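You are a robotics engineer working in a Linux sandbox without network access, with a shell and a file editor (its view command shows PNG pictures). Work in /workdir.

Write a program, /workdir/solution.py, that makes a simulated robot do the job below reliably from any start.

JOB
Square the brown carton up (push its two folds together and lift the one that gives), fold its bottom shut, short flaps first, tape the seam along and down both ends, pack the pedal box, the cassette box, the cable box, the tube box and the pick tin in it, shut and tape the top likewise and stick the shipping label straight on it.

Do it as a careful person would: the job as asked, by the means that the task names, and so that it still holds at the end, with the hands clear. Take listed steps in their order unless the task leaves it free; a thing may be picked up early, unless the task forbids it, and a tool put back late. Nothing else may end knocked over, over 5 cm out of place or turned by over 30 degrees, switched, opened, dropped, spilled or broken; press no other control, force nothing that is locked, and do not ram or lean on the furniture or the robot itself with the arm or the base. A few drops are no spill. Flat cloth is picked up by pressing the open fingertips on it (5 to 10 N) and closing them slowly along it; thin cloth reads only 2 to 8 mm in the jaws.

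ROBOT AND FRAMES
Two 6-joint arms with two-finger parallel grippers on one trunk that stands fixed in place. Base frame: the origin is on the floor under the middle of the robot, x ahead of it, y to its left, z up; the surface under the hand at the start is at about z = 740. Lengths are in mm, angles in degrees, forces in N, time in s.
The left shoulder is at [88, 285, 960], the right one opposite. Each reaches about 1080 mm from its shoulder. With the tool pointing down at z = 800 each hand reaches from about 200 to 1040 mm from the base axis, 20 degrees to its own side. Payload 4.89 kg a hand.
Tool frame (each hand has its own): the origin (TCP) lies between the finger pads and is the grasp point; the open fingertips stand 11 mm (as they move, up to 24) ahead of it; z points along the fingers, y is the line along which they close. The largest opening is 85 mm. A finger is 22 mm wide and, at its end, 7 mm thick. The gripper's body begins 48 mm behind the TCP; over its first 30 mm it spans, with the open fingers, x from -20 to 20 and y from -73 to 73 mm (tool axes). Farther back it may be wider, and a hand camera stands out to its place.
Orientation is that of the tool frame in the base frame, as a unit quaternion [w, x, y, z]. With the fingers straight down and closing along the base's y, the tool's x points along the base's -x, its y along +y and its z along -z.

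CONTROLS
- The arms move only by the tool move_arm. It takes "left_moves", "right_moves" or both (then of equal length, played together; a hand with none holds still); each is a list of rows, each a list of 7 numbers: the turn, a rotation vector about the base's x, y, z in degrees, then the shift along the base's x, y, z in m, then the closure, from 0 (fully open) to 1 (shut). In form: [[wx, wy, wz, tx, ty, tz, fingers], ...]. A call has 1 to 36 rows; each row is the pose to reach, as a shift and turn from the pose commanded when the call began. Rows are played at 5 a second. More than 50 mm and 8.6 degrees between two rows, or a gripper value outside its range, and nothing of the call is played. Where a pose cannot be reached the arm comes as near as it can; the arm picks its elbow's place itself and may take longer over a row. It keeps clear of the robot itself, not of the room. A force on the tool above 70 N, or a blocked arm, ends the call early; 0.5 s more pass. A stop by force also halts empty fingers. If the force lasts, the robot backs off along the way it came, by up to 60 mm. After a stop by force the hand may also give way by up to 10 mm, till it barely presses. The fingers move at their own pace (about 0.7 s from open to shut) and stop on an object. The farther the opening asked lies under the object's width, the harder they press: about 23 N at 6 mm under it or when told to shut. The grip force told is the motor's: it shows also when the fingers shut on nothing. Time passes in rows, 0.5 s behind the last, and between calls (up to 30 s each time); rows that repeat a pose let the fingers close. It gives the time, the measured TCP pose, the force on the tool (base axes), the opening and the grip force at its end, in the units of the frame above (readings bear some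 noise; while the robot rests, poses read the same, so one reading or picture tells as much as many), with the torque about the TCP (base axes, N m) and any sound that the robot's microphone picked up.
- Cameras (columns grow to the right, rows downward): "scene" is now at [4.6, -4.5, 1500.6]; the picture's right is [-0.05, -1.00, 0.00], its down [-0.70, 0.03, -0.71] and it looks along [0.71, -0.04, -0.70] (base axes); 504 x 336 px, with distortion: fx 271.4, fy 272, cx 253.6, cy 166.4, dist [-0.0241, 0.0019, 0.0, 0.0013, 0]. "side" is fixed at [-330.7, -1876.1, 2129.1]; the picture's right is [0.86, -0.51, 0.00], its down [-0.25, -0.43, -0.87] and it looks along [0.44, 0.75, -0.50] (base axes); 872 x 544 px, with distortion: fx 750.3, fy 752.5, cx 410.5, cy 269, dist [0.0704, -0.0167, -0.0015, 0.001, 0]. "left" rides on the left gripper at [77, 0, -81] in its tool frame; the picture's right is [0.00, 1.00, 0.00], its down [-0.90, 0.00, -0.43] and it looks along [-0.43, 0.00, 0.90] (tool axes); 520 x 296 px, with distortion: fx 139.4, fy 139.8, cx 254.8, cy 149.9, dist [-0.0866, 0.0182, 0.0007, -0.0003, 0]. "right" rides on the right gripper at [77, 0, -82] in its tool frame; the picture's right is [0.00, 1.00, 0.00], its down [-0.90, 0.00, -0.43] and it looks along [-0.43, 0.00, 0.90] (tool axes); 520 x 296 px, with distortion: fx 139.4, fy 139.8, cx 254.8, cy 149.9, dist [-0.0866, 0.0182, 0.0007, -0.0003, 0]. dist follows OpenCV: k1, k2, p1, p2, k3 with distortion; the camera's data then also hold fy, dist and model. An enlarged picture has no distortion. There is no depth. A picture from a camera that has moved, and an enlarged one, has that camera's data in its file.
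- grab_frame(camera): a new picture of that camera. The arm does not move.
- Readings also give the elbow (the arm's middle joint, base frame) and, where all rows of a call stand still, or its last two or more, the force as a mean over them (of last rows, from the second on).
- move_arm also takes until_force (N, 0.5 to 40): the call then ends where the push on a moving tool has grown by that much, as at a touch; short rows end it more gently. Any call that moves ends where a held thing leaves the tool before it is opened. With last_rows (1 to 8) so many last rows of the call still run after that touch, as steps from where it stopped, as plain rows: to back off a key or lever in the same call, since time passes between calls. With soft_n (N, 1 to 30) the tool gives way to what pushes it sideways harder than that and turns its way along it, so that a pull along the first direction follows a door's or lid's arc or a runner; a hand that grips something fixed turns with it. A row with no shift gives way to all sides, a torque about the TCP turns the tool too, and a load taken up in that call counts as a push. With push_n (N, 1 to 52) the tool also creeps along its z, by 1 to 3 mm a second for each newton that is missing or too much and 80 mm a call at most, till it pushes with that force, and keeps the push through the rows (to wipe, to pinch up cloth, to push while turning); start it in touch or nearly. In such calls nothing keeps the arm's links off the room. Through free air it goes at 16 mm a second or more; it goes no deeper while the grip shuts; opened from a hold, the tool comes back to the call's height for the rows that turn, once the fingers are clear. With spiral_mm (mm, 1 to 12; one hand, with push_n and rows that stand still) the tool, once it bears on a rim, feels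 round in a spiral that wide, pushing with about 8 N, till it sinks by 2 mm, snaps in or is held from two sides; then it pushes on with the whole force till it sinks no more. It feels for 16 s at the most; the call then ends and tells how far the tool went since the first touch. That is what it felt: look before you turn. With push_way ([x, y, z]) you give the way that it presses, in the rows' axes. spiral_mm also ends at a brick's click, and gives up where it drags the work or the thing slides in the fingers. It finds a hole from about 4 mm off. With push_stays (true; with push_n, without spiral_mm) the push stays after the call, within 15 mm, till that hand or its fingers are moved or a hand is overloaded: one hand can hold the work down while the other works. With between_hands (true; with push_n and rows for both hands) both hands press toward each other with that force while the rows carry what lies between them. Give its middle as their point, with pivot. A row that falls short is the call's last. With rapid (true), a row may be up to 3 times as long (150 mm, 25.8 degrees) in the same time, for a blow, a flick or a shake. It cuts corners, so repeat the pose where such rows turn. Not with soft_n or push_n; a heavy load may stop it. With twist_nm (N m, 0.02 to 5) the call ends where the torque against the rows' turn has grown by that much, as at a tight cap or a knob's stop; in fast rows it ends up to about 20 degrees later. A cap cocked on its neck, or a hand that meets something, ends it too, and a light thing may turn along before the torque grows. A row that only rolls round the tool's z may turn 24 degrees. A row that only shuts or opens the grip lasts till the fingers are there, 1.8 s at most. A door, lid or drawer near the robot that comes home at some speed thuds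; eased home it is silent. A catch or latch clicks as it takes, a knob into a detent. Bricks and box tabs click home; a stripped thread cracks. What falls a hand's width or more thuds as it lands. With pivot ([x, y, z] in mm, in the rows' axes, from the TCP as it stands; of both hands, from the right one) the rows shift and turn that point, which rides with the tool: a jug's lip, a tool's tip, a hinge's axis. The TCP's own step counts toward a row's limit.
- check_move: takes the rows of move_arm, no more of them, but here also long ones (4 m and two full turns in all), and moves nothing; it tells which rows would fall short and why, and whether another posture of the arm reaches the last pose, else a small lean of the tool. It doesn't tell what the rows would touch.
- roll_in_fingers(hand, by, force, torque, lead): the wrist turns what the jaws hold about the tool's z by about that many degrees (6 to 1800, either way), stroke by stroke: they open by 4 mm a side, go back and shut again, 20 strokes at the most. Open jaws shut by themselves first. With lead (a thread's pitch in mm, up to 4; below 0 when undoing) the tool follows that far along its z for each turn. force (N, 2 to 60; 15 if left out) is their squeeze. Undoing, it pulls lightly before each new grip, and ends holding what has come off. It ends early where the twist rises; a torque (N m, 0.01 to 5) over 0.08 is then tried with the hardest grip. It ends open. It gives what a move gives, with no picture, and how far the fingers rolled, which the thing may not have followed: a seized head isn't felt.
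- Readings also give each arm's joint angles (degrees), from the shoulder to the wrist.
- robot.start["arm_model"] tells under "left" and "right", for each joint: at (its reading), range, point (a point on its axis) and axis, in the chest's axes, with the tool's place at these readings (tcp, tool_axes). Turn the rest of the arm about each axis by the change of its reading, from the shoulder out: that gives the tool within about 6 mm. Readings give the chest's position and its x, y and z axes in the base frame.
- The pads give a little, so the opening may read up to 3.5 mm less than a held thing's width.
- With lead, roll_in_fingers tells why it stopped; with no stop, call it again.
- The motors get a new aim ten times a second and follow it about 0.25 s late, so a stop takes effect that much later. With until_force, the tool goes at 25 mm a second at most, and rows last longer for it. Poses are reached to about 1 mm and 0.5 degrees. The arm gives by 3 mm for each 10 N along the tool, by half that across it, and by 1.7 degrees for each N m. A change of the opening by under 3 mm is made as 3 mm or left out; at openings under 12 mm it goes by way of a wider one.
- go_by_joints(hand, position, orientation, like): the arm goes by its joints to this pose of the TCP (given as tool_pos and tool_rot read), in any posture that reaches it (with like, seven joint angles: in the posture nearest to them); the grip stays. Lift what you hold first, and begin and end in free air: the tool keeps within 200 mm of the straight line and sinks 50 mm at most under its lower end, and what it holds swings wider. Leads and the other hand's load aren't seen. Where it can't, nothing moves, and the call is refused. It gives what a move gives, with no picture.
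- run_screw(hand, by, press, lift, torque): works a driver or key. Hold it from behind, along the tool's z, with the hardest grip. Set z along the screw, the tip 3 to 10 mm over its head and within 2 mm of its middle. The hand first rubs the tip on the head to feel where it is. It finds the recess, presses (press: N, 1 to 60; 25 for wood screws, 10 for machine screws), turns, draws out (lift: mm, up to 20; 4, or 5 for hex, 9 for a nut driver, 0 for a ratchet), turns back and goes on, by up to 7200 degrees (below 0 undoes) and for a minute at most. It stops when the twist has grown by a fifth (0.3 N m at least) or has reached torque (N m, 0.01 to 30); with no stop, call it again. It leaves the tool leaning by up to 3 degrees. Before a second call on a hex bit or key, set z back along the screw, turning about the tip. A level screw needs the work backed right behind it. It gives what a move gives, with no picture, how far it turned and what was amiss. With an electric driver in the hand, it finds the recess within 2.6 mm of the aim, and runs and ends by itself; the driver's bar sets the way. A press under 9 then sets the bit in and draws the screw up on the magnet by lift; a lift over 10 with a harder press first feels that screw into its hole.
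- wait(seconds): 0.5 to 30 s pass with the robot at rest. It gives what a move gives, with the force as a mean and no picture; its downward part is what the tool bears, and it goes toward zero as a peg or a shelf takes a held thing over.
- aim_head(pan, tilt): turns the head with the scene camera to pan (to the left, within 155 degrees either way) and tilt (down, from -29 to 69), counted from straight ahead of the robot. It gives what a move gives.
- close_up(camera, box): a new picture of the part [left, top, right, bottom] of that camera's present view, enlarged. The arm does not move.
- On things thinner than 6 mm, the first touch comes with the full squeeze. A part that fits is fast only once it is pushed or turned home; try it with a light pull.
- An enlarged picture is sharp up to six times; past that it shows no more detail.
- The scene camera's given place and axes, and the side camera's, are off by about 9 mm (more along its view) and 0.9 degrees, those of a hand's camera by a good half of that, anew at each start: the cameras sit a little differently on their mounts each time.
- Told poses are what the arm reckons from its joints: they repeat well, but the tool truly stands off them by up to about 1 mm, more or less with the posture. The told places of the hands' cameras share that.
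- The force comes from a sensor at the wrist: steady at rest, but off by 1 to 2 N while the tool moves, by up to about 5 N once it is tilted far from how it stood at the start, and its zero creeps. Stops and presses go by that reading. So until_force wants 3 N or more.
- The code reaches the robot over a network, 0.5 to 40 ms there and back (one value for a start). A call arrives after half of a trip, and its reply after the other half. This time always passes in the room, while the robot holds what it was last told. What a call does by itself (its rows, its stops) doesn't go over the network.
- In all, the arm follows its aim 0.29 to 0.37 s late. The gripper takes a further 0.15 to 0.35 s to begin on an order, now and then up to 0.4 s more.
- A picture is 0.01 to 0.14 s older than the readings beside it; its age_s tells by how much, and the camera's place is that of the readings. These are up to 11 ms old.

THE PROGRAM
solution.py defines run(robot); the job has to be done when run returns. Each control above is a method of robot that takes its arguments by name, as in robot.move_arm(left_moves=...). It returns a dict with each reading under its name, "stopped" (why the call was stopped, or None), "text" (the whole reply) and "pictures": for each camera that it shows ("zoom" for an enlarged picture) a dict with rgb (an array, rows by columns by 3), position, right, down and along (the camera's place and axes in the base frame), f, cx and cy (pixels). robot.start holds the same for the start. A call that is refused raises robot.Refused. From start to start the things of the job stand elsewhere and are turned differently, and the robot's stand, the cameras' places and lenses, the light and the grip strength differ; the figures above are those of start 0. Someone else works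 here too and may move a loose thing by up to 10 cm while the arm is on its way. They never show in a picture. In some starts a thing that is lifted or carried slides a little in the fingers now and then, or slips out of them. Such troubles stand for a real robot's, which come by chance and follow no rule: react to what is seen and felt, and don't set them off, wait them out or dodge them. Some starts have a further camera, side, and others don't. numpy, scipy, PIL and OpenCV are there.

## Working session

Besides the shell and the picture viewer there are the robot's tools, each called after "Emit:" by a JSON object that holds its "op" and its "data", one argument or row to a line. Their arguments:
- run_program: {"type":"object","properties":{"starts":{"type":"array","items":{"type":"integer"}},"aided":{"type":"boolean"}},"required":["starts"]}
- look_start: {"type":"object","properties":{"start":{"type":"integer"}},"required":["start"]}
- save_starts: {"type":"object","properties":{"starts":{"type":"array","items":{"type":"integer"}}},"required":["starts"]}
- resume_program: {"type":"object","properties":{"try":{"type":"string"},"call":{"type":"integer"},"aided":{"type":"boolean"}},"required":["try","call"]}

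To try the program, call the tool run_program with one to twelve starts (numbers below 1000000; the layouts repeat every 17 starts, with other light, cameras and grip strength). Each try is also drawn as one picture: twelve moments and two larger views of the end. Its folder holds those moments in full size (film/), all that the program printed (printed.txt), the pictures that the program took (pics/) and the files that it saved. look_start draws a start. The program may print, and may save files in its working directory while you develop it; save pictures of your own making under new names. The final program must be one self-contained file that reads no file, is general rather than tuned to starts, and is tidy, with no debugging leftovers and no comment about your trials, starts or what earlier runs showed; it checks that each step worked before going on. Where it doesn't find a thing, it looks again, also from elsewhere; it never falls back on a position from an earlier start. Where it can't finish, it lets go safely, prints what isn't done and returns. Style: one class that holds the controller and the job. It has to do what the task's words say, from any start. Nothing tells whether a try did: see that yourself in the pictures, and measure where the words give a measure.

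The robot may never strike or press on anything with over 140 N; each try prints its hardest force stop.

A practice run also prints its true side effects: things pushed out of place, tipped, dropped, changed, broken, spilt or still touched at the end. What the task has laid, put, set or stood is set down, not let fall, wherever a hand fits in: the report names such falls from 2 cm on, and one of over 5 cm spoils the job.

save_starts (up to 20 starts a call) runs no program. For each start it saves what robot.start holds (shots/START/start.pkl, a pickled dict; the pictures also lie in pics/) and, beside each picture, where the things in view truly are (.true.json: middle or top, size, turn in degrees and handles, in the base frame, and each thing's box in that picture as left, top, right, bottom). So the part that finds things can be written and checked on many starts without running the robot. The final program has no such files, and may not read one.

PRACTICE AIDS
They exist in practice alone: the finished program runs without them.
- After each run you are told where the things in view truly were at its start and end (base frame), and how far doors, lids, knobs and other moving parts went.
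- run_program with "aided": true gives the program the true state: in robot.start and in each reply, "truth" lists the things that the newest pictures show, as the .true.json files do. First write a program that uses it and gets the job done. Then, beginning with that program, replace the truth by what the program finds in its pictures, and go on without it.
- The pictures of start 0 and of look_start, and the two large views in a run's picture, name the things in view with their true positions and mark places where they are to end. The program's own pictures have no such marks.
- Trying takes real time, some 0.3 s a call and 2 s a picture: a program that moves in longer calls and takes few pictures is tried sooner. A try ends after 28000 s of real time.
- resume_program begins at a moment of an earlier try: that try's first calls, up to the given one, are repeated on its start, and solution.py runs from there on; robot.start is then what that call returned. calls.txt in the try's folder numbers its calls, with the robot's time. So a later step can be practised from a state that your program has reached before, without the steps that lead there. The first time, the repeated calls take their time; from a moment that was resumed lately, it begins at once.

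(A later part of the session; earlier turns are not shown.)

```bash
cd /workdir && cat src/1_head.py
```

```text
"""Erect, tape, pack and label a carton with two arms.

Lengths are in mm, angles in degrees and forces in N. Heights count from the table top. The carton's
own frame has its origin on the table under its middle, x across the carton (away from the robot)
and y along its seam.
"""
import re
from collections import namedtuple
from contextlib import suppress
from functools import cache
from itertools import combinations, permutations, product

import cv2
import numpy as np
from scipy.ndimage import distance_transform_edt, map_coordinates
from scipy.optimize import least_squares
from scipy.spatial.transform import Rotation

X, Y, Z = np.eye(3)
ENDS = np.array([Y, -Y])
LEFT, RIGHT, SCENE = "left", "right", "scene"
FLAT, CARTON, GUN, LABEL = "flat carton", "carton", "tape gun", "label"
SIDE = {LEFT: 1, RIGHT: -1}
SHOULDER = {LEFT: np.array([60.0, 420.0, 0.0]), RIGHT: np.array([60.0, -420.0, 0.0])}
WRIST_BACK, WRIST_ASIDE = 242.0, 134.0  # the wrist, from the TCP and from the arm's plane
OPEN, SHUT = 85.0, 0.0
TRAVEL = 300.0  # the height at which the hands pass over everything
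MIDDLE = np.array([730.0, 0.0, 0.0])  # of the part of the table that the arms reach

TRAY_FLOOR, LABEL_LEVEL, LABEL_SIZE = 4.0, 75.0, (160.0, 70.0, 0.0)

HALF_LENGTH, HALF_WIDTH, CARD, FLAP = 114.0, 78.0, 4.0, 75.0
FLAT_HALF_LENGTH, FLAT_HALF_WIDTH, SLOT_PLACE = 184.0, 126.0, 36.0
LYING, BOTTOM_UP, UPRIGHT = 78.0, 126.0, 52.5  # heights of the walls' middle
HINGE, LID = 47.0, 53.0  # the short flaps' hinges and the shut top, over the walls' middle
INNER_FLOOR, HEADROOM, OVER_FLAPS = 6.0, 96.0, 205.0  # heights in and over the upright carton
SPLAY = 38.0  # how far its near long flap stays bent outward
LOW_PITCH = -48.0  # of the hands before a quarter turn; any lower, and the wrists would touch the items
WORK_YAW = 50.0  # the carton's heading at which both arms reach all of its faces

# The tape gun's frame: origin in the handle, x toward the nose, z up as it lies on the table.
GUN_LEVEL = 29.0
GUN_HUB, GUN_ROLLER = np.array([123.0, 27.0, 28.0]), np.array([233.0, -33.0, 0.0])

# Ranges of hue, each with its least saturation, once the wood is balanced to WOOD.
WOOD = np.array([182.0, 145.0, 103.0])
COLOURS = {"purple": [(245, 310, 0.2)], "teal": [(150, 205, 0.2)], "red": [(335, 369, 0.42)],
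           "orange": [(9, 21, 0.5), (21, 31, 0.68)], "yellow": [(38, 44, 0.55), (44, 66, 0.3)]}
# The same for faces that are lit or glare: a range of hue and the least chroma.
LIT_COLOURS = {"purple": (240, 310, 30), "teal": (150, 205, 30), "red": (335, 369, 40), "orange": (9, 26.5, 70),
               "yellow": (44, 66, 50)}

Item = namedtuple("Item", "name colour size depth")  # depth: how far the fingers reach down its sides
ITEMS = [Item("pedal box", "purple", (110, 55, 40), 26), Item("cassette box", "teal", (112, 36, 72), 25),
         Item("cable box", "orange", (90, 50, 30), 18), Item("tube box", "red", (85, 36, 36), 14),
         Item("pick tin", "yellow", (57, 40, 22), 15)]

Pose = namedtuple("Pose", "p R opening", defaults=(None, None, None))  # None: stays as it is
Place = namedtuple("Place", "p yaw")
Box = namedtuple("Box", "p R size")
Grasp = namedtuple("Grasp", "size grip")  # an item's size as it lies, and the hand's pose over the middle of its base
Found = namedtuple("Found", "place fit")
Sight = namedtuple("Sight", "spot span least_fit hand first")  # how to look for a thing, and at which y first
Load = namedtuple("Load", "name rest")  # a thing in the fingers, and the hand's pose that sets it back
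Hold = namedtuple("Hold", "x y yaw level pitch gap")  # the carton between the two hands
View = namedtuple("View", "rgb origin axes f centre")


# ---------------------------------------------------------------------------------------- geometry

def vec(*values):
    return np.array(values, float)


def sin(angle):
    return np.sin(np.radians(angle))


def cos(angle):
    return np.cos(np.radians(angle))


def wrap(angle, period=360):
    return (angle + period / 2) % period - period / 2


def rot(axis, angle):
    return Rotation.from_rotvec(axis * np.radians(angle)).as_matrix()


def rotvec(R):
    return np.degrees(Rotation.from_matrix(R).as_rotvec())


def turned(vector):
    return Rotation.from_rotvec(np.radians(vector)).as_matrix()


def down(yaw=0.0):
    """Fingers straight down; at yaw 0 they close along y and the camera is on the robot's side."""
    return rot(Z, yaw) @ np.diag([-1.0, 1.0, -1.0])


def at(place, points):
    """Points of a thing's own frame in the base frame."""
    return place.p + np.asarray(points, float) @ rot(Z, place.yaw).T


def shifted(pose, shift):
    return pose._replace(p=pose.p + shift)


def placed(frame, pose):
    """A pose given in a thing's own frame, in the base frame."""
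    if frame is None:
        return pose
    return Pose(None if pose.p is None else at(frame, pose.p),
                None if pose.R is None else rot(Z, frame.yaw) @ pose.R, pose.opening)


def completed(pose, before):
    return Pose(*(old if new is None else new for new, old in zip(pose, before)))


def distance(a, b):
    return np.linalg.norm(a.p - b.p)


def angle_between(a, b):
    return np.linalg.norm(rotvec(b.R @ a.R.T))


def between(a, b, share):
    return Pose(a.p + (b.p - a.p) * share, turned(rotvec(b.R @ a.R.T) * share) @ a.R,
                a.opening + (b.opening - a.opening) * share)


def same_place(a, b):
    return distance(a, b) < 7 and abs(wrap(a.yaw - b.yaw, 180)) < 4


def reachable(hand, point, height, R=np.eye(3)):
    """A point at this height over another, drawn toward the shoulder as far as a hand turned so needs it."""
    away = (point - R[:, 2] * WRIST_BACK - SHOULDER[hand]) * vec(1, 1, 0)
    return vec(*point[:2], height) - away * max(0.0, 1 - (980 - 0.6 * height) / np.linalg.norm(away))


def search_areas(first):
    """Points all over the table, beginning at some y."""
    offsets = [vec(x, y, 0) for x in (0, -120, 120) for y in range(-500, 501, 250)]
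    return [MIDDLE + offset for offset in sorted(offsets, key=lambda offset: np.linalg.norm(offset - Y * first))]


def tip_reach(opening):
    """How far the fingertips stand ahead of the TCP."""
    return np.sqrt(57.5 ** 2 - (opening / 2 - 5.7) ** 2) - 33


def tips_at(point, R, opening=0.0, offset=(0.0, 0.0)):
    """The pose with the middle of the fingertips, or a spot beside it, at a point."""
    return Pose(point - R @ vec(*offset, tip_reach(opening)), R, opening)


def touching(point, normal, R, opening=0.0):
    """The pose whose foremost fingertip corner lies in the plane through the point."""
    foremost = 11 * abs(normal @ R[:, 0]) + (opening / 2 + 7) * abs(normal @ R[:, 1])
    return tips_at(point - normal * foremost, R, opening)


def block(size, middle=(0, 0, 0)):
    return np.array(list(product((-0.5, 0.5), repeat=3))) * size + middle


def line(start, end, spacing=4.0):
    start, end = vec(*start), vec(*end)
    return np.linspace(start, end, max(2, int(np.linalg.norm(end - start) / spacing)))


def outline(half_x, half_y, spacing):
    corners = [(half_x, half_y, 0), (-half_x, half_y, 0), (-half_x, -half_y, 0), (half_x, -half_y, 0)]
    return np.vstack([line(corners[i - 1], corners[i], spacing) for i in range(4)])


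def ring(radius):
    return np.array([(radius * cos(angle), radius * sin(angle), 0) for angle in range(0, 360, 6)])


def climb(score, start, steps, halvings=4):
    """The nearest peak of a score, by a pattern search."""
    best, steps = vec(*start), vec(*steps)
    top = score(best)
    for _ in range(halvings + 1):
        for _ in range(30):
            trials = [best + sign * step for step in np.diag(steps) for sign in (1, -1)]
            scores = [score(trial) for trial in trials]
            if max(scores) <= top:
                break
            best, top = trials[int(np.argmax(scores))], max(scores)
        steps = steps / 2
    return best, top


# ------------------------------------------------------------------ poses in the carton's own frame

def on_fold(hand, y, z, lean=15.0):
    """Shut fingers that lean outward, with their inner edge at a fold of the flat carton."""
    return tips_at(vec(0, SIDE[hand] * y, z), rot(X, -SIDE[hand] * lean) @ down(), SHUT, (0, -7 * SIDE[hand]))


def on_end_wall(hand, level, pitch, gap):
    """Open fingertips on an end wall; at pitch 0 the hand comes from above, at -90 from the robot."""
    R = rot(Y, pitch) @ rot(X, -30 * SIDE[hand]) @ down(-90 * SIDE[hand])
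    return tips_at(vec(0, SIDE[hand] * gap, level), R, OPEN, (-11, 0))


def holding(hand, hold):
    """A hand's pose in a hold on the carton, in the base frame."""
    return placed(Place(vec(hold.x, hold.y, 0), hold.yaw), on_end_wall(hand, hold.level, hold.pitch, hold.gap))


def on_flap(hinge, outward, angle, radius):
    """A point on the outer face of a flap that is folded in by an angle, and the way into that face."""
    inward = -outward * cos(angle) - Z * sin(angle)
    return hinge + (Z * cos(angle) - outward * sin(angle)) * radius - inward * CARD, inward


def rolling_on_flap(hinge, outward, angle, radius, R, opening, depth):
    """Fingertips that roll on a flap from one corner to the other as it folds, and so do not drag the carton."""
    point, inward = on_flap(hinge, outward, angle, radius)
    along = Z * cos(angle) - outward * sin(angle)
    roll = 11 * np.sign(R[:, 2] @ along) * (1 - abs(R[:, 2] @ inward))
    return touching(point - along * roll + inward * depth, inward, R, opening)


def on_seam(top, height, opening=40):
    """Two fingertips, one on each long flap."""
    return tips_at(vec(0, 40, top + height), rot(X, -25) @ down(-90), opening, (11, 0))


def beside_seam(top, height):
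    """Spread fingers on the far long flap, clear of the tape gun's way."""
    return touching(vec(52, 45, top + height), -Z, rot(Z, 20) @ rot(Y, 55) @ down(), 65)


def gun_grip(slide=(0, 0, 0, 0)):
    """The hand on the tape gun's handle, in the gun's frame; pitched so that the handle bears on the palm.

    The gun may have slid between the pads, by a shift of its hub and a pitch about it.
    """
    x, _, z, pitch = slide
    return Pose(GUN_HUB + rot(Y, -pitch) @ (vec(45 - x, 0, 2 - z) - GUN_HUB), rot(Y, -48 - pitch) @ down(180))


def wrist_slack(gun):
    """How far the gun points to the right of the arm that takes it; near zero the wrist is at its stop."""
    grip = placed(gun, gun_grip())
    x, y, _ = grip.p - grip.R[:, 2] * WRIST_BACK - SHOULDER[RIGHT]
    return wrap(np.degrees(np.arctan2(y, x) - np.arcsin(WRIST_ASIDE / np.hypot(x, y))) - gun.yaw)


def within_wrist_range(gun):
    """The gun's place, turned about its head as far as the wrist needs it."""
    places = (Place(at(gun, X * 180) - rot(Z, gun.yaw - turn) @ X * 180, gun.yaw - turn) for turn in range(180))
    return next(place for place in places if wrist_slack(place) > 14)


def with_roller_at(grip, y, z, lean):
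    """The hand that has the gun's roller over the seam, its handle leaning the way that the tape runs."""
    axes = rot(X, -lean) @ np.column_stack([-Z, -Y, -X])
    return Pose(vec(0, y, z) + axes @ (grip.p - GUN_ROLLER), axes @ grip.R)


def pinching(heading, pitch):
    """Fingers that point along a heading, pitched down, and close on a level sheet."""
    return rot(Z, heading) @ rot(Y, pitch) @ np.column_stack([Y, Z, X])


# -------------------------------------------------------- items in and around the upright carton

def corners(box):
    return box.p + block(box.size) @ box.R.T


def gap_to(box, points):
    """How far points are outside a box; below zero inside it."""
    beyond = np.abs((points - box.p) @ box.R) - vec(*box.size) / 2
    return np.linalg.norm(beyond.clip(0), axis=-1) + beyond.max(-1).clip(None, 0)


def is_inside(point):
    return abs(point[0]) < HALF_WIDTH and abs(point[1]) < HALF_LENGTH


def is_packed(box):
    return np.all(np.abs(corners(box)) < (HALF_WIDTH + 2, HALF_LENGTH + 2, HEADROOM + 5))


def carton_walls(inside=True):
    """The walls with their flaps, filled out on the side where the hand is not to be."""
    hinge, level, splayed = UPRIGHT + HINGE + CARD, np.eye(3), rot(Y, -SPLAY)
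    wall, end, top, thick = HALF_WIDTH - CARD, HALF_LENGTH - CARD, hinge + FLAP, 60 if inside else CARD
    flap = Box(vec(-wall, 0, hinge) + splayed @ vec(-thick, 0, FLAP) / 2, splayed, (thick, 2 * end, FLAP))
    if not inside:
        return [flap, Box(Z * top / 2, level, (2 * HALF_WIDTH, 2 * HALF_LENGTH, top))]
    return [flap, Box(vec(-wall - thick / 2, 0, hinge / 2), level, (thick, 2 * end, hinge)),
            Box(vec(wall + thick / 2, 0, top / 2), level, (thick, 2 * end, top)),
            *(Box(vec(0, (end + thick / 2) * side, top / 2), level, (2 * wall, thick, top)) for side in (1, -1))]


@cache
def hand_outline(opening):
    """Points on the fingers, the knuckles, the body and the camera, in the tool's frame."""
    half, tip = opening / 2, tip_reach(opening)
    side = [(half, 0), (half, tip - 1), (half + 7, tip - 1), (half + 13, -22), (0.8 * half + 34, -27), (67, -80)]
    back = [(96, -105), (87, -84), (65, -95), (20, -48), (-20, -48), (-53, -84), (-53, -121)]
    strokes = [[(x, y * sign, z) for y, z in side] for x in (-11, 11) for sign in (1, -1)]
    strokes += [[(x, y, z) for x, z in back] for y in (-20, 20)]
    return np.vstack([line(start, end) for stroke in strokes for start, end in zip(stroke, stroke[1:])])


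def hand_gap(pose, obstacles):
    points = pose.p + hand_outline(pose.opening) @ pose.R.T
    return min(points[:, 2].min(), *(gap_to(box, points).min() for box in obstacles))


def grasp_on(size, depth, play, shift=0.0, pitch=0.0):
    """Fingers that reach some depth down an item's sides."""
    grip = tips_at(vec(-shift, 0, size[2] - depth), down() @ rot(Y, pitch), size[1])
    return Grasp(size, grip._replace(opening=min(OPEN, size[1] + play)))


def best_grasp(box, others, heading):
    """The grasp on a box, however it lies, that leaves the hand most room: that room, the grasp and the hand's pose.

    The wrist turns by 117 degrees to either side of a heading.
    """
    up, options = np.argmax(np.abs(box.R[2])), []
    obstacles = [box, *others, *carton_walls(is_inside(box.p))]
    for (along, across), sign in product(permutations({0, 1, 2} - {up}), (1, -1)):
        y, z = box.R[:, across] * sign, -box.R[:, up] * np.sign(box.R[2, up])
        axes, size = np.column_stack([np.cross(y, z), y, z]), vec(*box.size)[[along, across, up]]
        if size[1] > OPEN - 10 or abs(wrap(np.degrees(np.arctan2(-y[0], y[1])) - heading)) > 117:
            continue
        for pitch, lean, shift, depth, play in product((0, -15, 15, -30, 30), range(-24, 25, 8), (0, -15, 15),
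                                                       (14, min(22, size[2] - 6)), (10, 18)):
            grasp, R = grasp_on(size, depth, play, shift, pitch), axes @ rot(Y, pitch) @ rot(X, lean)
            tips = box.p + axes @ vec(shift, depth * sin(-lean) / 2, depth - size[2] / 2)
            pose = tips_at(tips, R, grasp.grip.opening)
< truncated lines 349-527 >
...points)
    hull = hull[cv2.convexHull(hull.astype(np.float32), returnPoints=False)[:, 0]]
    normals = (np.roll(hull, -1, 0) - hull) @ [[0, -1], [1, 0]]
    normals /= np.linalg.norm(normals, axis=1, keepdims=True)
    scale = np.linalg.norm(points.mean(0) - view.origin) / view.f
    return scale * np.max(pixels @ normals.T - np.sum(hull * normals, 1), 1)


def fit_box(rims, size, near):
    """The box whose outline or top passes through the rim points of each view, and the share that it meets.

    Points that lie inside count little, as glare or another thing may hide the box there.
    """
    def misses(box):
        whole = corners(box)
        top, gaps = whole[np.argsort(whole[:, 2])[4:]], []
        for view, rim in rims:
            outer, inner = (beyond_outline(view, part, rim) - 0.5 for part in (whole, top))
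            gaps.append(np.maximum(outer, -np.abs(inner)))
        return np.concatenate(gaps)

    def box_of(state, sides):
        tilt = turned(vec(*state[4:], 0)) if len(state) > 4 else np.eye(3)
        return Box(state[:3], tilt @ rot(Z, state[3]), sides)

    def residuals(state, sides, give):
        gaps = misses(box_of(state, sides))
        return np.where(gaps > 0, gaps, give * np.arctan(gaps / give))

    def refined(state, sides):
        for give in (10, 1.5):
            result = least_squares(residuals, state, args=(sides, give), method="lm", x_scale=3, max_nfev=150)
            state = result.x
        return np.mean(result.fun ** 2), state, sides

    faces = {size[first:] + size[:first] for first in range(3)}
    level = [refined(vec(*near, yaw), sides) for sides, yaw in product(faces, (0, 45, 90, 135))]
    tilted = [refined(vec(*state, 0, 0), sides) for _, state, sides in sorted(level, key=lambda fit: fit[0])[:6]]
    box = box_of(*min(level + tilted, key=lambda fit: fit[0] if len(fit[1]) == 4 else 1.3 * fit[0] + 1.0)[1:])
    return Found(box, np.mean(np.abs(misses(box)) < 2.5))


def rim_of(mask):
    """Evenly spaced pixels round the convex hull of a mask."""
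    hull = cv2.convexHull(np.argwhere(mask)[:, ::-1].astype(np.int32))[:, 0]
    return np.vstack([line(start, end, 1) for start, end in zip(hull, np.roll(hull, 1, 0))])[::8]


def spot_in_space(views, item):
    """An item that may lie any way and on anything, by its colour in two or more views from above."""
    patches = [[(middle_of(view, patch, 40), patch) for patch in blobs(lit(view.rgb, item.colour), 4)]
               for view in views]
    found, tried = [], []
    for middle, _ in (patch for seen in patches for patch in seen[:2]):
        masks = [np.any([patch for other, patch in seen if np.linalg.norm(other - middle) < 80], 0) for seen in patches]
        rims = [(view, rim_of(mask)) for view, mask in zip(views, masks) if np.sum(mask) > 400]
        if len(rims) >= 2 and all(np.linalg.norm(other - middle) > 50 for other in tried):
            tried.append(middle)
            found.append(fit_box(rims, item.size, middle))
    return max(found, key=lambda one: one.fit, default=None)


def spot_gun(view, last):
    """The tape gun on the table, by its red hub and handle; where it was last, a hand may hide part of it."""
    patches, starts = blobs(coloured(view.rgb, "red"), 6), [last] if last else []
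    for hub, handle in permutations(patches, 2):
        grip = middle_of(view, handle, GUN_LEVEL)
        x, y, _ = middle_of(view, hub, GUN_LEVEL + GUN_HUB[2]) - grip
        if abs(np.hypot(x, y) - np.hypot(*GUN_HUB[:2])) < 30:
            starts.append(Place(grip, np.degrees(np.arctan2(y, x) - np.arctan2(GUN_HUB[1], GUN_HUB[0]))))
    _, saturation, value = hsv(view.rgb)
    hidden = (value < 60) | (saturation < 0.26) | coloured(view.rgb, "teal")
    solids, found = [GUN_HUB + ring(35), block((133, 19, 28), (8, -1, 0))], []
    for start in starts:
        shape = silhouette(view, [at(start, solid) for solid in solids])
        mask = np.any([patch for patch in patches if np.any(patch & shape)], 0)
        if np.sum(mask) > 0.25 * shape.sum():
            found.append(fit_solids(view, mask, hidden, solids, [start]))
    return max(found, key=lambda one: one.fit, default=None)


def hub_offset(view, hand):
    """How far the held gun's hub is shifted and pitched from its due place, by the dark groove round it."""
    dark, grip = grooves(view.rgb[..., 0]).clip(0, 0.4), gun_grip()

    def along_groove(image, offset):
        points = GUN_HUB + offset[:3] + ring(35) @ rot(Y, offset[3]).T
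        return sample(view, image, hand.p + (points - grip.p) @ grip.R @ hand.R.T)

    soft, sharp = blur(dark, 2.5), blur(dark, 0.8)
    starts = sorted((vec(x, 0, z, 0) for x, z in product(range(-30, 31, 3), range(-45, 25, 3))),
                    key=lambda offset: -along_groove(soft, offset).mean())
    offset, _ = max((climb(lambda trial: along_groove(sharp, trial).mean(), start, (2, 2, 2, 2))
                     for start in starts[:8]), key=lambda result: result[1])
    return offset * (np.mean(along_groove(sharp, offset) > 0.08) > 0.85)


def spot_flat_carton(view, around):
    """The flat carton, by its outline: card is paler in colour than the wood around it.

    Its y points to the side of the two slots in its upper layer, and its bottom flaps to its -x.
    """
    level, spacing = 11.0, 4.0
    red, green, blue = np.moveaxis(np.log(blur(view.rgb, 1.0) + 4), -1, 0)
    pallor = 2 * (green - red) + blue - green
    brown = morph(coloured(view.rgb, "wood"), cv2.MORPH_OPEN, 5)
    weight = brown.astype(np.float32)
    pallor = np.where(brown, pallor - blur(pallor * weight, 30) / (blur(weight, 30) + 1e-3), 0).clip(-0.1, 0.1)
    rim = outline(FLAT_HALF_WIDTH, FLAT_HALF_LENGTH, spacing)
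    outward = np.sign(rim) * (np.abs(rim) >= (FLAT_HALF_WIDTH, FLAT_HALF_LENGTH, 1))

    points = vec(*around[:2], level) + grid(460, 460, spacing)
    plan, best = blur(sample(view, pallor, points), 1.2), (-np.inf, None)
    for yaw in range(0, 180, 3):
        kernel = np.zeros((125, 125), np.float32)
        for sign in (1, -1):
            cells = np.round((rim - outward * 9 * sign) @ rot(Z, yaw).T / spacing).astype(int) + 62
            np.add.at(kernel, (cells[:, 0], cells[:, 1]), sign)
        response = cv2.filter2D(plan, -1, kernel, borderType=cv2.BORDER_CONSTANT)[60:-60, 60:-60]
        if response.max() > best[0]:
            best = response.max(), (*points[60:-60, 60:-60].reshape(-1, 3)[response.argmax()][:2], yaw)
    pallor[~brown] = -0.1

    def contrast(state, width):
        place = Place(vec(*state[:2], level), state[2])
        return np.mean([sample(view, pallor, at(place, rim - outward * gap))
                        - sample(view, pallor, at(place, rim + outward * gap)) for gap in range(1, width, 2)], 0)

    state, _ = climb(lambda trial: contrast(trial, 6).sum(), best[1], (3, 3, 1.5))
    steps = contrast(state, 12) > 0.03
    fit = min(steps[(outward @ side) > 0].mean() for side in (X, Y, -X, -Y))

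    dark = grooves(view.rgb.mean(2))
    slots = np.vstack([grid(30, 8, 1) + vec(x, SLOT_PLACE, 0) for x in (-88, 88)])
    depths = [sample(view, dark, at(Place(vec(*state[:2], level), state[2] + flip), slots)).max(1).mean()
              for flip in (0, 180)]
    place = Place(vec(*state[:2], 0), wrap(state[2] + 180 * np.argmax(depths)))
    return Found(place, fit if max(depths) > 1.5 * min(depths) else 0.0)


def facing_edges(view, place, size):
    """Short runs of four points along those edges of a box that the camera can see."""
    eye, half, runs = (view.origin - place.p) @ rot(Z, place.yaw), vec(*size) / 2, []
    for a, b in combinations(block(size), 2):
        if np.count_nonzero(a != b) == 1 and np.any((a == b) & (eye * np.sign(a) > half)):
            runs.append(np.linspace(a, b, 4 * max(1, int(np.linalg.norm(b - a) / 18)) + 2)[1:-1].reshape(-1, 4, 3))
    return np.vstack(runs)


def spot_box(view, near, size, reach, swing):
    """A box within some reach and swing of a place, by the edges that it shows."""
    red, green, blue = np.moveaxis(np.log(view.rgb + 8), -1, 0)
    look, runs = np.dstack([green, 2 * (red - green), blue - green]), facing_edges(view, near, size)

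    def edge_meter(sigma):
        smooth = blur(look, sigma) * sigma / 8
        slopes = [cv2.Sobel(smooth, -1, *order) for order in ((1, 0), (0, 1))]

        def meter(states):
            turns = Rotation.from_rotvec(np.radians(states[:, 2:]) * Z).as_matrix()
            middles = np.column_stack([states[:, :2], np.full(len(states), near.p[2])])
            points = runs.reshape(-1, 3) @ turns.transpose(0, 2, 1) + middles[:, None]
            pixels = project(view, points).reshape(len(states), -1, 4, 2)
            along = pixels[:, :, -1] - pixels[:, :, 0]
            along /= np.linalg.norm(along, axis=-1, keepdims=True)
            dx, dy = (sample(view, slope, points).reshape(len(states), -1, 4, 3) for slope in slopes)
            across = dx.mean(2) * along[..., 1:] - dy.mean(2) * along[..., :1]
            return np.linalg.norm(across, axis=-1) / (np.sqrt((dx ** 2 + dy ** 2).sum(-1)).mean(-1) + 0.03)

        return meter

    shifts, swings = np.arange(-reach, reach + 1, 6.0), np.arange(-swing, swing + 1, 3.0)
    states = np.array(list(product(shifts, shifts, swings))) + (*near.p[:2], near.yaw)
    rough, fine = edge_meter(3.0), edge_meter(1.0)
    scores = np.concatenate([rough(part).mean(1) for part in np.array_split(states, len(states) // 2000 + 1)])
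    state, _ = max((climb(lambda trial: fine(trial[None]).mean(), start, (2, 2, 1))
                    for start in states[np.argsort(-scores)[:5]]), key=lambda result: result[1])
    return Found(Place(vec(*state[:2], near.p[2]), state[2]), np.mean(fine(state[None]) > 0.3))


def match_patch(anchor, view, patch, half_size):
    """Where another view shows a level patch of the anchor view, or None."""
    spacing, search = 0.7, 45

    def detail(source, margin):
        plan = sample(source, source.rgb.mean(2), at(patch, grid(*(vec(*half_size) + margin), spacing)))
        return blur(plan, 1.0) - blur(plan, 7.0)

    plan, pattern = detail(view, search), detail(anchor, 0)
    energy, strength = cv2.matchTemplate(plan ** 2, np.ones_like(pattern), cv2.TM_CCORR), np.sum(pattern ** 2)
    response = cv2.matchTemplate(plan, pattern, cv2.TM_CCORR) / np.sqrt((energy + 0.02 * strength) * strength)
    _, peak, _, (column, row) = cv2.minMaxLoc(response)
    if peak < 0.5 or not (0 < row < response.shape[0] - 1 and 0 < column < response.shape[1] - 1):
        return None
    fine = [(before - after) / (2 * (before + after - 2 * peak))
            for before, _, after in (response[row - 1:row + 2, column], response[row, column - 1:column + 2])]
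    shift = (vec(row, column) + fine - (vec(*response.shape) - 1) / 2) * spacing
    return at(patch, (*shift, 0))


def tape_cover(view, carton, start, end):
    """The share of a line on the carton that looks unlike the bare card to either side of it."""
    look, way = np.log(blur(view.rgb, 1.5) + 4), line(start, end)
    tape, card = (np.mean([sample(view, look, at(carton, way + X * x)) for x in offsets], 0)
                  for offsets in ((-10, 10), (-48, 48)))
    return np.mean(np.linalg.norm(tape - card, axis=1) > 0.07)


def mount_errors(marks, anchors, views):
    """The cameras' shifts and turns that bring their views of the marks together, or None."""
    errors = {camera: np.zeros(6) for camera in (SCENE, LEFT, RIGHT)}
    trust = np.outer((1, 1.6, 1.6), (0.06, 0.06, 0.025, 0.6, 0.6, 0.6)).ravel()

    def misfits(values):
        trial = dict(zip(errors, values.reshape(3, 6)))
        gaps = [on_level(remounted(anchors[hand], trial[SCENE]), anchor_pixel, level)
                - on_level(remounted(view, trial[hand]), pixel, level)
                for hand, anchor_pixel, view, pixel, level in matches]
        return np.concatenate([gap[:2] for gap in gaps] + [values * trust])

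    for loss in ("soft_l1", "cauchy", "cauchy"):
        matches = []
        for hand in SIDE:
            anchor = remounted(anchors[hand], errors[SCENE])
            for (patch, half_size), view in product(marks[hand], views[hand]):
                pixel, level = project(anchors[hand], patch.p), patch.p[2]
                mounted = remounted(view, errors[hand])
                point = match_patch(anchor, mounted, patch._replace(p=on_level(anchor, pixel, level)), half_size)
                if point is not None:
                    matches.append((hand, pixel, view, project(mounted, point), level))
        solution = least_squares(misfits, np.concatenate(list(errors.values())), loss=loss)
        errors = dict(zip(errors, solution.x.reshape(3, 6)))
    close = np.linalg.norm(solution.fun[:-18].reshape(-1, 2), axis=1) < 0.8
    agreeing = [match[0] for match, good in zip(matches, close) if good]
    return errors if agreeing.count(LEFT) >= 5 and agreeing.count(RIGHT) >= 3 else None


def room_around(view, mask, discs):
    """A function that gives how far points on the table are from a mask and from some discs."""
    spacing, points = 5.0, MIDDLE + grid(400, 500, 5.0)
    taken = sample(view, morph(mask, cv2.MORPH_OPEN, 3).astype(np.float32), points) > 0.5
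    for middle, radius in discs:
        taken |= np.linalg.norm((points - middle)[..., :2], axis=-1) < radius
    room = spacing * (distance_transform_edt(~taken) - distance_transform_edt(taken))
    return lambda spots: map_coordinates(room, (np.atleast_2d(spots) - points[0, 0]).T[:2] / spacing,
                                         order=1, mode="nearest")


def front_edge(view):
    """Where the bright table top ends toward the robot."""
    points = vec(560, 0, 0) + grid(190, 250, 2.0)
    profile = np.median(sample(view, view.rgb.mean(2), points), 1)
    steps = np.correlate(profile, np.repeat((-1, 1), 10), "valid")
    return points[np.argmax(steps) + 10, 0, 0]


def cramped(room, needed):
    return np.mean(np.maximum(needed - room, 0) ** 2)


def sliding_route(start, goal, crowding):
    """Places, at most 10 degrees apart, by which the flat carton gets to the goal with most room."""
    routes, shortest = [], wrap(goal.yaw - start.yaw)
    for turn in (shortest, shortest - 360 * np.sign(shortest)):
        count = int(max(abs(turn) / 10, distance(start, goal) / 40)) + 1
        route, total = [start], 0.0
        for index in range(1, count):
            yaw = start.yaw + turn * index / count
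            straight = route[-1].p + (goal.p - route[-1].p) / (count + 1 - index)

            def cost(state):
                middle = vec(*state, 0)
                return crowding(Place(middle, yaw)) + np.sum(((middle - straight) / 12) ** 2)

            state, score = climb(lambda trial: -cost(trial), straight[:2], (16, 16), 2)
            route.append(Place(vec(*state, 0), yaw))
            total += 10 - score
        routes.append((total, route[1:] + [Place(goal.p, start.yaw + turn)]))
    return min(routes, key=lambda option: option[0])[1]
```

```bash
cd /workdir && cat src/2_robot.py
```

```text
class CartonPacker:
    """The controller of both arms, and the job. Whatever goes wrong is raised as a RuntimeError."""

    def __init__(self, robot):
        self.robot, self.state, self.heard = robot, robot.start, ""
        self.table = 740.0
        self.aim = {hand: self.pose(hand) for hand in SIDE}
        self.loads, self.hold = {}, None
        self.lenses, self.gains = {}, {}
        self.mounts = {camera: np.zeros(6) for camera in (SCENE, LEFT, RIGHT)}
        self.boxes = {}  # the items as seen from above, in the carton's frame
        self.places, self.work_spot, self.turning_spot = {}, None, None
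        self.gun_home, self.first_hub = None, None
        self.level, self.height = 0.0, 0.0  # of the standing carton: its walls' middle and their top
        self.sights = {item.name: Sight(lambda view, _, item=item: spot_item(without_tools(view, self.places), item),
                                        300, 0.72, LEFT, 450) for item in ITEMS}
        self.sights.update({
            LABEL: Sight(lambda view, _: spot_block(view, "white", LABEL_SIZE, LABEL_LEVEL), 340, 0.75, RIGHT, -450),
            GUN: Sight(lambda view, _: spot_gun(view, self.places.get(GUN)), 560, 0.6, RIGHT, -300),
            FLAT: Sight(spot_flat_carton, 620, 0.4, RIGHT, 0),
            CARTON: Sight(self.spot_carton, 560, 0.5, RIGHT, 0)})

    # -------------------------------------------------------------------------------------- motion

    def call(self, control, **arguments):
        try:
            reply = getattr(self.robot, control)(**arguments)
        except self.robot.Refused as refusal:
            raise RuntimeError(f"{control} was refused: {refusal}") from refusal
        if "left_tool_pos" in reply:
            self.state = reply
        self.heard += " ".join(row for row in reply["text"].splitlines() if "heard" in row)
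        return reply

    def pose(self, hand):
        w, x, y, z = self.state[hand + "_tool_rot"]
        return Pose(vec(*self.state[hand + "_tool_pos"]) - Z * self.table,
                    Rotation.from_quat([x, y, z, w]).as_matrix(), self.state[hand + "_grip_width"])

    def force(self, hand):
        return vec(*self.state[hand + "_wrist_force"])

    def settle(self, *hands):
        """Count the next moves from where the hands are."""
        for hand in hands:
            self.aim[hand] = self.pose(hand)._replace(opening=self.aim[hand].opening)

    def rows(self, hand, poses):
        p, R, _ = self.aim[hand]
        return [[*rotvec(pose.R @ R.T).tolist(), *((pose.p - p) / 1000).tolist(),
                 float(np.clip(1 - pose.opening / OPEN, 0, 1))] for pose in poses]

    def move(self, left=(), right=(), frame=None, step=45.0, turn=8.0, **guard):
        """Take the hands through their way points, pair by pair. False if a guarded move met something."""
        ways = {hand: [placed(frame, pose) for pose in way] for hand, way in ((LEFT, left), (RIGHT, right)) if way}
        paths = {hand: [self.aim[hand]] for hand in ways}
        for index in range(max(map(len, ways.values()))):
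            legs = {hand: (paths[hand][-1], completed(way[min(index, len(way) - 1)], paths[hand][-1]))
                    for hand, way in ways.items()}
            count = int(np.ceil(max(max(distance(*leg) / step, angle_between(*leg) / turn, 1)
                                    for leg in legs.values()) - 1e-6))
            for hand, leg in legs.items():
                paths[hand] += [between(*leg, (row + 1) / count) for row in range(count)]
        for first in range(1, max(map(len, paths.values())), 36):
            stopped = self.send({hand: path[first:first + 36] for hand, path in paths.items()}, guard)
            self.check_loads(stopped or "")
            if stopped and "left the tool" in stopped:
                # Fingers that only rested on something have come off it.
                row = first + int(re.search(r"row (\d+)", stopped)[1]) - 1
                return self.move(**{hand: path[row:] for hand, path in paths.items()}, step=step, turn=turn, **guard)
            if stopped and guard:
                return False
            if stopped:
                raise RuntimeError(stopped)
        return True

    def send(self, paths, guard):
        """One call of move_arm; gives why it was stopped, if it was."""
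        rows = {hand + "_moves": self.rows(hand, path) for hand, path in paths.items()}
        stopped = self.call("move_arm", **rows, **guard)["stopped"]
        self.aim.update({hand: path[-1] for hand, path in paths.items()})
        if stopped:
            # A stop also relaxes a resting hand that presses on something.
            resting = {hand: self.aim[hand] for hand in SIDE.keys() - paths}
            self.settle(LEFT, RIGHT)
            for hand, aim in resting.items():
                if distance(self.aim[hand], aim) > 3:
                    self.call("move_arm", **{hand + "_moves": self.rows(hand, [aim])})
                    self.aim[hand] = aim
        if any(distance(self.pose(hand), self.aim[hand]) > 15 or angle_between(self.pose(hand), self.aim[hand]) > 6
               for hand in paths):
            self.settle(*paths)
            raise RuntimeError("a pose is out of reach")
        return stopped

    def check_loads(self, stopped):
        for hand in list(self.loads):
            told = "left the tool" in stopped and f"{hand} hand" in stopped
            if told or self.pose(hand).opening < self.aim[hand].opening + 2:
                raise RuntimeError(f"the {self.loads.pop(hand).name} slipped out of the fingers")

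    def go(self, hand, *way, **options):
        return self.move(**{hand: way}, **options)

    def off(self, hand, shift):
        """The hand's present aim, shifted."""
        return shifted(self.aim[hand], shift)

    def grip(self, opening, *hands):
        self.move(**{hand: [Pose(opening=opening)] * 4 for hand in hands})

    def let_go(self, hand, opening):
        self.loads.pop(hand, None)
        self.grip(opening, hand)

    def bear(self, hand, direction, force, unloaded, stiffness, travel):
        """Shift the hand along a direction until it pushes with about that force; gives the shift."""
        shift = 0.0
        for _ in range(4):
            missing = force - (unloaded - self.force(hand)) @ direction
            change = np.clip(shift + missing / stiffness, -travel, travel) - shift
            if abs(missing) < 0.15 * force or abs(change) < 0.3:
                break
            self.go(hand, self.off(hand, direction * change), Pose())
            shift += change
        return shift

    def park(self, *hands):
        """Up, as far as the arms reach, and out of the scene camera's way."""
        with suppress(RuntimeError):
            self.move(**{hand: [self.off(hand, Z * np.clip(TRAVEL - 40 - self.aim[hand].p[2], 0, 80))]
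                         for hand in hands})
        ways = {}
        for hand in hands:
            (p, R, _), roll = self.aim[hand], self.state[hand + "_joint angles"][-1]
            unwinding = [Pose(R=R @ rot(Z, -roll / 2))] if abs(roll) > 130 else []
            ways[hand] = [Pose(reachable(hand, p, max(p[2], TRAVEL - 40), R)), *unwinding,
                          Pose(vec(600, 560 * SIDE[hand], TRAVEL + 30), down()), Pose()]
        self.move(**ways)
        self.settle(*hands)

    def put_back(self, hand):
        """Set what the hand carries down where it was taken from."""
        rest = self.loads[hand].rest
        self.go(hand, self.off(hand, Z * np.clip(TRAVEL + 100 - self.aim[hand].p[2], 0, 130)),
                Pose(reachable(hand, rest.p, TRAVEL + 30)), Pose(rest.p + Z * 160, rest.R))
        if self.go(hand, Pose(rest.p + Z * 40), step=20, until_force=12):
            self.go(hand, Pose(rest.p - Z * 15), step=5, until_force=4)
        self.let_go(hand, rest.opening)
        self.go(hand, self.off(hand, Z * 100))

    def release(self, *hands):
        """Set down whatever these hands hold, and take them clear."""
        if self.hold:
            apart, self.hold = rot(Z, self.hold.yaw) @ Y, None
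            self.move(**{hand: [self.off(hand, -Z * 35)] for hand in SIDE}, step=8, until_force=6)
            self.move(**{hand: [self.off(hand, apart * 30 * SIDE[hand])] for hand in SIDE}, step=6)
        for hand in hands:
            if hand in self.loads:
                with suppress(RuntimeError):
                    self.put_back(hand)
            else:
                self.grip(min(OPEN, self.pose(hand).opening + 16), hand)
        self.park(*hands)

    def attempt(self, step, *arguments, tries=3, hands=(LEFT, RIGHT)):
        """Do a step; if it fails, take the hands clear and do it again."""
        for _ in range(tries - 1):
            try:
                return step(*arguments)
            except RuntimeError as trouble:
                print(f"Trying again: {trouble}.")
                self.release(*hands)
        return step(*arguments)

    # ------------------------------------------------------------------------------------- looking

    def view_of(self, picture):
        return View(picture["rgb"].astype(np.float32), vec(*picture["position"]) - Z * self.table,
                    np.column_stack([picture[axis] for axis in ("right", "down", "along")]),
                    picture["f"], vec(picture["cx"], picture["cy"]))

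    def look(self, camera, point, span):
        """A close-up about so wide around a point, in balanced colours."""
        if camera != SCENE or camera not in self.lenses:
            self.lenses[camera] = self.view_of(self.call("grab_frame", camera=camera)["pictures"][camera])
        whole = remounted(self.lenses[camera], self.mounts[camera])
        size = vec(*whole.rgb.shape[1::-1])
        half = size / 2 * min(1.0, whole.f * span / max(1.0, (point - whole.origin) @ whole.axes[:, 2]) / size[0])
        middle = np.clip(project(whole, point), half, size - half)
        box = [round(edge) for edge in (*(middle - half), *(middle + half))]
        view = self.view_of(self.call("close_up", camera=camera, box=box)["pictures"]["zoom"])
        wood = view.rgb[coloured(view.rgb, "wood")]
        if camera not in self.gains and len(wood) > 5000:
            self.gains[camera] = (WOOD / np.median(wood, 0)).astype(np.float32)
        return remounted(view._replace(rgb=view.rgb * self.gains.get(camera, 1)), self.mounts[camera])

    def glance(self, name, camera=SCENE, point=None, width=0):
        """One look for a thing, by default where it was last; its place or None."""
        spot, span, least_fit, _, _ = self.sights[name]
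        point = self.places[name].p if point is None else point
        found = spot(self.look(camera, point, max(width, span)), point)
        if found and width > span:
            found = spot(self.look(camera, found.place.p, span), found.place.p)
        return found.place if found and found.fit > least_fit else None

    def find(self, name):
        """Look for a thing where it was last, then all over the table, then with a hand's camera."""
        _, _, _, hand, first = self.sights[name]
        last = [self.places[name].p] if name in self.places else []
        points = last + search_areas(first)
        looks = [(SCENE, point, 0) for point in last] + [(SCENE, point, 700) for point in points]
        for camera, point, width in looks + [(hand, point, 700) for point in points[:4]]:
            if camera == hand:
                self.park(hand)
                self.go(hand, Pose(reachable(hand, point, TRAVEL + 30), opening=OPEN), Pose())
            place = self.glance(name, camera, point, width)
            if place:
                self.places[name] = place
                return place
        raise RuntimeError(f"the {name} is nowhere to be seen")

    def recheck(self, name):
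        """A look past the hands; gives the thing's known place, unless it is seen to have moved."""
        seen = self.glance(name)
        if seen and not same_place(seen, self.places[name]):
            self.places[name] = seen
        return self.places[name]

    def approach(self, name, hover, *hands):
        """Bring hands near a thing that has just been found, anew if it is moved meanwhile; gives its place."""
        for _ in range(4):
            place = self.places[name]
            hover(place)
            seen = self.glance(name)
            if seen and same_place(seen, place):
                return place
            self.park(*hands)
            if same_place(self.find(name), place):
                hover(self.places[name])
                return self.places[name]
        raise RuntimeError(f"the {name} does not stay in its place")

    def spot_carton(self, view, point):
        """The erected carton, as high as it stands now."""
        near = Place(vec(*point[:2], self.height / 2), self.places[CARTON].yaw)
        size = (2 * HALF_WIDTH, 2 * HALF_LENGTH, self.height)
        found = spot_box(view, near, size, 24, 6)
        if found.fit < 0.75:
            elsewhere = spot_box(view, near, size, 114, 30)
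            found = elsewhere if elsewhere.fit > found.fit + 0.1 else found
        return found._replace(place=Place(vec(*found.place.p[:2], 0), found.place.yaw))

    def survey(self):
        """Get the cameras and the table's height right."""
        self.park(LEFT, RIGHT)
        self.call("aim_head", pan=0, tilt=46)
        self.look(SCENE, MIDDLE, 900)
        self.find(GUN)
        self.calibrate()
        if abs(self.feel_table()) > 3:
            self.calibrate()

    def feel_table(self):
        """Correct the table's height by a light touch beside the flat carton; gives the correction."""
        carton, (room, _, edge) = self.find(FLAT), self.map_table()
        spots = at(carton, outline(FLAT_HALF_WIDTH + 40, FLAT_HALF_LENGTH + 40, 10))
        stretch = np.min([np.linalg.norm(spots - shoulder, axis=1) for shoulder in SHOULDER.values()], 0)
        spots = spots[(spots[:, 0] > edge + 30) & (stretch < 860)]
        spot = spots[np.argmax(np.minimum(room(spots), 90) - np.linalg.norm(spots - MIDDLE, axis=1) / 3)]
        hand = LEFT if spot[1] > 0 else RIGHT
        self.go(hand, tips_at(reachable(hand, spot, 200), down()), tips_at(spot + Z * 60, down()), Pose())
        unloaded = self.force(hand)
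        if self.go(hand, tips_at(spot - Z * 40, down()), step=10, until_force=4):
            raise RuntimeError("the table was not felt")
        self.bear(hand, -Z, 5, unloaded, 1.5, 8)
        correction = self.pose(hand).p[2] - tip_reach(SHUT)
        self.park(hand)
        self.table += correction
        self.settle(LEFT, RIGHT)
        self.lenses.clear()
        return correction

    def map_table(self):
        """How far points are from all things but the carton, and from the tall ones; the table's front edge."""
        gun, label = self.find(GUN), self.find(LABEL)
        discs = [(at(gun, (x, 0, 0)), 14) for x in range(-55, 80, 15)]
        discs += [(at(gun, GUN_HUB), 55), (at(gun, GUN_ROLLER), 20), (label.p, 85)]
        view = self.look(SCENE, MIDDLE, 1100)
        tall = np.any([coloured(view.rgb, colour) for colour in COLOURS], 0)
        return (room_around(view, tall | coloured(view.rgb, "white"), discs), room_around(view, tall, discs),
                front_edge(view))

    def landmarks(self):
        """Printed level patches for each hand's camera, as the scene camera sees them."""
        label = self.find(LABEL)
        return {LEFT: [(shifted(self.find(item.name), Z * item.size[2] / 2), vec(*item.size[:2]) / 2 - 3)
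                       for item in ITEMS],
                RIGHT: [(Place(at(label, (x, 0, 0)), label.yaw), vec(30, 40)) for x in (-35, 35)]}

    def calibrate(self):
        """Find how the cameras sit on their mounts, by comparing their views of the same print."""
        self.mounts = {camera: np.zeros(6) for camera in self.mounts}
        marks, spans = self.landmarks(), {LEFT: 400, RIGHT: 300}
        middles = {hand: np.mean([patch.p for patch, _ in marks[hand]], 0) for hand in SIDE}
        anchors = {hand: self.look(SCENE, middles[hand], spans[hand]) for hand in SIDE}
        views = {hand: [] for hand in SIDE}
        for yaw, height, aside in ((-90, 220, 60), (0, 170, 0), (90, 120, -30)):
            self.move(**{hand: [Pose(reachable(hand, middle - down(yaw) @ vec(50, aside, 0), middle[2] + height),
                                     down(yaw), OPEN), Pose()] for hand, middle in middles.items()})
            for hand in SIDE:
                views[hand].append(self.look(hand, middles[hand], spans[hand] * (height + 100) / 280))
        self.park(LEFT, RIGHT)
        again = self.landmarks()
        if any(distance(old[0], new[0]) > 6 for hand in SIDE for old, new in zip(marks[hand], again[hand])):
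            raise RuntimeError("something was moved while the cameras were compared")
        mounts = mount_errors(marks, anchors, views)
        if not mounts:
            raise RuntimeError("the cameras do not agree")
        self.mounts = mounts
```

```bash
cd /workdir && sed -n 345,530p src/1_head.py
```

```text
                                                       (14, min(22, size[2] - 6)), (10, 18)):
            grasp, R = grasp_on(size, depth, play, shift, pitch), axes @ rot(Y, pitch) @ rot(X, lean)
            tips = box.p + axes @ vec(shift, depth * sin(-lean) / 2, depth - size[2] / 2)
            pose = tips_at(tips, R, grasp.grip.opening)
            room, slant = hand_gap(pose, obstacles), np.degrees(np.arccos(min(1.0, -R[2, 2])))
            cost = (cramped(room, 5) + cramped(30, slant) + (size[1] - size[0]).clip(0) - depth / 8
                    + np.sum((vec(pitch, lean, shift) / (10, 10, 10)) ** 2))
            options.append((cost, room, grasp, pose))
    return min(options, key=lambda option: option[0])[1:]


def best_slot(grasp, packed):
    """Where a held item stands lowest and firmly with room for the hand: that room, its box and the hand's pose.

    Near an end wall the hand leans away from it, and the item comes down on its inner edge.
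    """
    (length, width, height), obstacles, options = grasp.size, packed + carton_walls(), []
    cells = grid(HALF_WIDTH, HALF_LENGTH, 3).reshape(-1, 3)
    columns = cells + Z * np.arange(0, 120, 2.0)[:, None, None]
    heights = np.max([np.full(len(cells), INNER_FLOOR),
                      *(np.max(columns[..., 2] * (gap_to(box, columns) < 1), 0) for box in packed)], 0)
    for x, y in product((-9, 6, 12), range(-90, 91, 3)):
        offsets = cells[:, :2] - (x, y)
        under = np.all(np.abs(offsets) < (length / 2 + 3, width / 2 + 3), 1)
        on = heights[under].max()
        bearing = offsets[under & (heights > on - 6)]
        footing = min(*bearing.max(0), *-bearing.min(0))
        for lean in np.sign(y) * vec(0, 8, 17):
            R, edge = rot(X, lean), Y * np.sign(lean) * width / 2
            pose = Pose(vec(x, y, on) - edge + R @ (grasp.grip.p + edge), R @ grasp.grip.R, min(OPEN, width + 8))
            room = hand_gap(pose, obstacles)
            cost = (3 * cramped(room, 5) + cramped(footing, 14) + cramped(HEADROOM - 4, on + height)
                    + cramped(HALF_LENGTH - 12, abs(y) + width / 2) + on / 4 - abs(y + 1) / 8 + abs(x - 6) / 10
                    + abs(lean) / 16)
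            options.append((cost, room, Box(vec(x, y, on + height / 2), np.eye(3), grasp.size), pose))
    return min(options, key=lambda option: option[0])[1:]


def raised(pose, height):
    """A pose drawn back along the fingers, to a height."""
    return Pose(pose.p + pose.R[:, 2] * (height - pose.p[2]) / pose.R[2, 2], pose.R)


# ---------------------------------------------------------------------------------------- pictures

def remounted(view, error):
    """The view from a camera that sits off its told place by a shift and a turn."""
    return view._replace(origin=view.origin + view.axes @ error[:3], axes=view.axes @ turned(error[3:]))


def seen_from(frame, view):
    """The view in a thing's own frame."""
    back = rot(Z, -frame.yaw)
    return view._replace(origin=back @ (view.origin - frame.p), axes=back @ view.axes)


def project(view, points):
    local = (np.asarray(points, float) - view.origin) @ view.axes
    return view.centre + view.f * local[..., :2] / np.maximum(local[..., 2:], 1.0)


def on_level(view, pixels, level):
    """Where the rays of some pixels meet a height."""
    flat = (np.asarray(pixels, float) - view.centre) / view.f
    rays = np.concatenate([flat, np.ones_like(flat[..., :1])], -1) @ view.axes.T
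    return view.origin + rays * (level - view.origin[2]) / rays[..., 2:]


def sample(view, image, points):
    """The values of an image that belongs to the view, at a list or a grid of points."""
    pixels = project(view, points).astype(np.float32)
    values = cv2.remap(image, pixels[None] if pixels.ndim == 2 else pixels, None, cv2.INTER_LINEAR)
    return values[0] if pixels.ndim == 2 else values


def grid(half_x, half_y, spacing):
    """Level points with an odd number of rows (along x) and columns (along y)."""
    x, y = (np.arange(-round(half / spacing), round(half / spacing) + 1) * spacing for half in (half_x, half_y))
    return np.stack(np.broadcast_arrays(x[:, None], y, 0.0), -1)


def blur(image, sigma):
    return cv2.GaussianBlur(image, (0, 0), sigma)


def morph(mask, operation, size):
    kernel = cv2.getStructuringElement(cv2.MORPH_ELLIPSE, (size, size))
    return cv2.morphologyEx(mask.astype(np.uint8), operation, kernel) > 0


def grooves(grey):
    """How much darker thin lines are than what lies beside them."""
    return cv2.morphologyEx(blur(np.log(grey + 8), 0.6), cv2.MORPH_BLACKHAT, np.ones((9, 9)))


def hsv(rgb):
    return np.moveaxis(cv2.cvtColor(blur(rgb, 0.7), cv2.COLOR_RGB2HSV), -1, 0)


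def coloured(rgb, colour):
    hue, saturation, value = hsv(rgb)
    if colour == "white":
        return (saturation < 0.26) & (value > 100)
    if colour == "wood":
        return (hue > 18) & (hue < 43) & (saturation > 0.26) & (saturation < 0.68) & (value > 45)
    return (value > 28) & np.any([((hue - low) % 360 < high - low) & (saturation > least)
                                  for low, high, least in COLOURS[colour]], 0)


def lit(rgb, colour):
    hue, saturation, value = hsv(rgb)
    low, high, least = LIT_COLOURS[colour]
    hue = hue + 33 - np.median(np.append(hue[coloured(rgb, "wood")], 33))
    return ((hue - low) % 360 < high - low) & (saturation * value > least) & (value > 75)


def blobs(mask, count):
    """The largest patches of a mask that lie wholly in the picture, with the print on them filled in."""
    mask = morph(morph(mask, cv2.MORPH_OPEN, 2), cv2.MORPH_CLOSE, 5)
    contours = cv2.findContours(mask.astype(np.uint8), cv2.RETR_EXTERNAL, cv2.CHAIN_APPROX_SIMPLE)[0]
    whole = [contour for contour in contours if np.all((contour > 1) & (contour < vec(*mask.shape[::-1]) - 2))]
    largest = sorted(whole, key=cv2.contourArea, reverse=True)[:count]
    return [cv2.drawContours(np.zeros(mask.shape, np.uint8), [contour], 0, 1, -1) > 0
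            for contour in largest if cv2.contourArea(contour) > 60]


def silhouette(view, solids):
    canvas = np.zeros(view.rgb.shape[:2], np.uint8)
    for corners in solids:
        pixels = np.clip(project(view, corners) * 16, -3e4, 3e4).astype(np.int32)
        cv2.fillConvexPoly(canvas, cv2.convexHull(pixels), 1, cv2.LINE_8, 4)
    return canvas > 0


def fit_solids(view, mask, hidden, solids, starts):
    """The place at which convex solids cover a mask best, and the share that they have in common."""
    seen, level = ~hidden | mask, starts[0].p[2]

    def overlap(state):
        place = Place(vec(state[0], state[1], level), state[2])
        shape = silhouette(view, [at(place, solid) for solid in solids])
        return np.count_nonzero(shape & mask) / np.count_nonzero(shape & seen | mask)

    rough = [climb(overlap, (*start.p[:2], start.yaw), (8, 8, 10), 0) for start in starts]
    state, fit = climb(overlap, max(rough, key=lambda result: result[1])[0], (4, 4, 4))
    return Found(Place(vec(state[0], state[1], level), state[2]), fit)


def middle_of(view, mask, level):
    return on_level(view, np.argwhere(mask).mean(0)[::-1], level)


def spot_block(view, colour, size, floor):
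    """The block of this colour and size that stands on the floor."""
    hidden = hsv(view.rgb)[2] < 28
    if colour != "white":
        for other in COLOURS.keys() - {colour}:
            hidden |= morph(coloured(view.rgb, other), cv2.MORPH_CLOSE, 7)
    found = []
    for mask in blobs(coloured(view.rgb, colour), 5):
        middle = middle_of(view, mask, floor + size[2] / 2)
        starts = [Place(middle, yaw) for yaw in (-60, -15, 30, 75)]
        if 0.4 < mask.sum() / (1 + silhouette(view, [middle + block(size)]).sum()) < 2:
            place, fit = fit_solids(view, mask, hidden, [block(size)], starts)
            found.append(Found(Place(place.p, wrap(place.yaw, 180)), fit))
    return max(found, key=lambda one: one.fit, default=None)


def without_tools(view, places):
    """The view with the tape gun and the label's feeder blacked out, which have the colours of items."""
    tools = [at(places[GUN], block((310, 130, 60), (94, 17, 0))), at(places[LABEL], block((170, 125, 80), -Z * 37))]
    return view._replace(rgb=view.rgb * ~silhouette(view, tools)[..., None])


def spot_item(view, item):
    """An item that stands on the tray: by its colour, then more exactly by its edges."""
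    found = spot_block(view, item.colour, item.size, TRAY_FLOOR)
    return found and found._replace(place=spot_box(view, found.place, item.size, 6, 3).place)


def beyond_outline(view, points, pixels):
    """How far some pixels lie outside the convex outline of some points, at the points' distance."""
    hull = project(view, points)
    hull = hull[cv2.convexHull(hull.astype(np.float32), returnPoints=False)[:, 0]]
    normals = (np.roll(hull, -1, 0) - hull) @ [[0, -1], [1, 0]]
    normals /= np.linalg.norm(normals, axis=1, keepdims=True)
```

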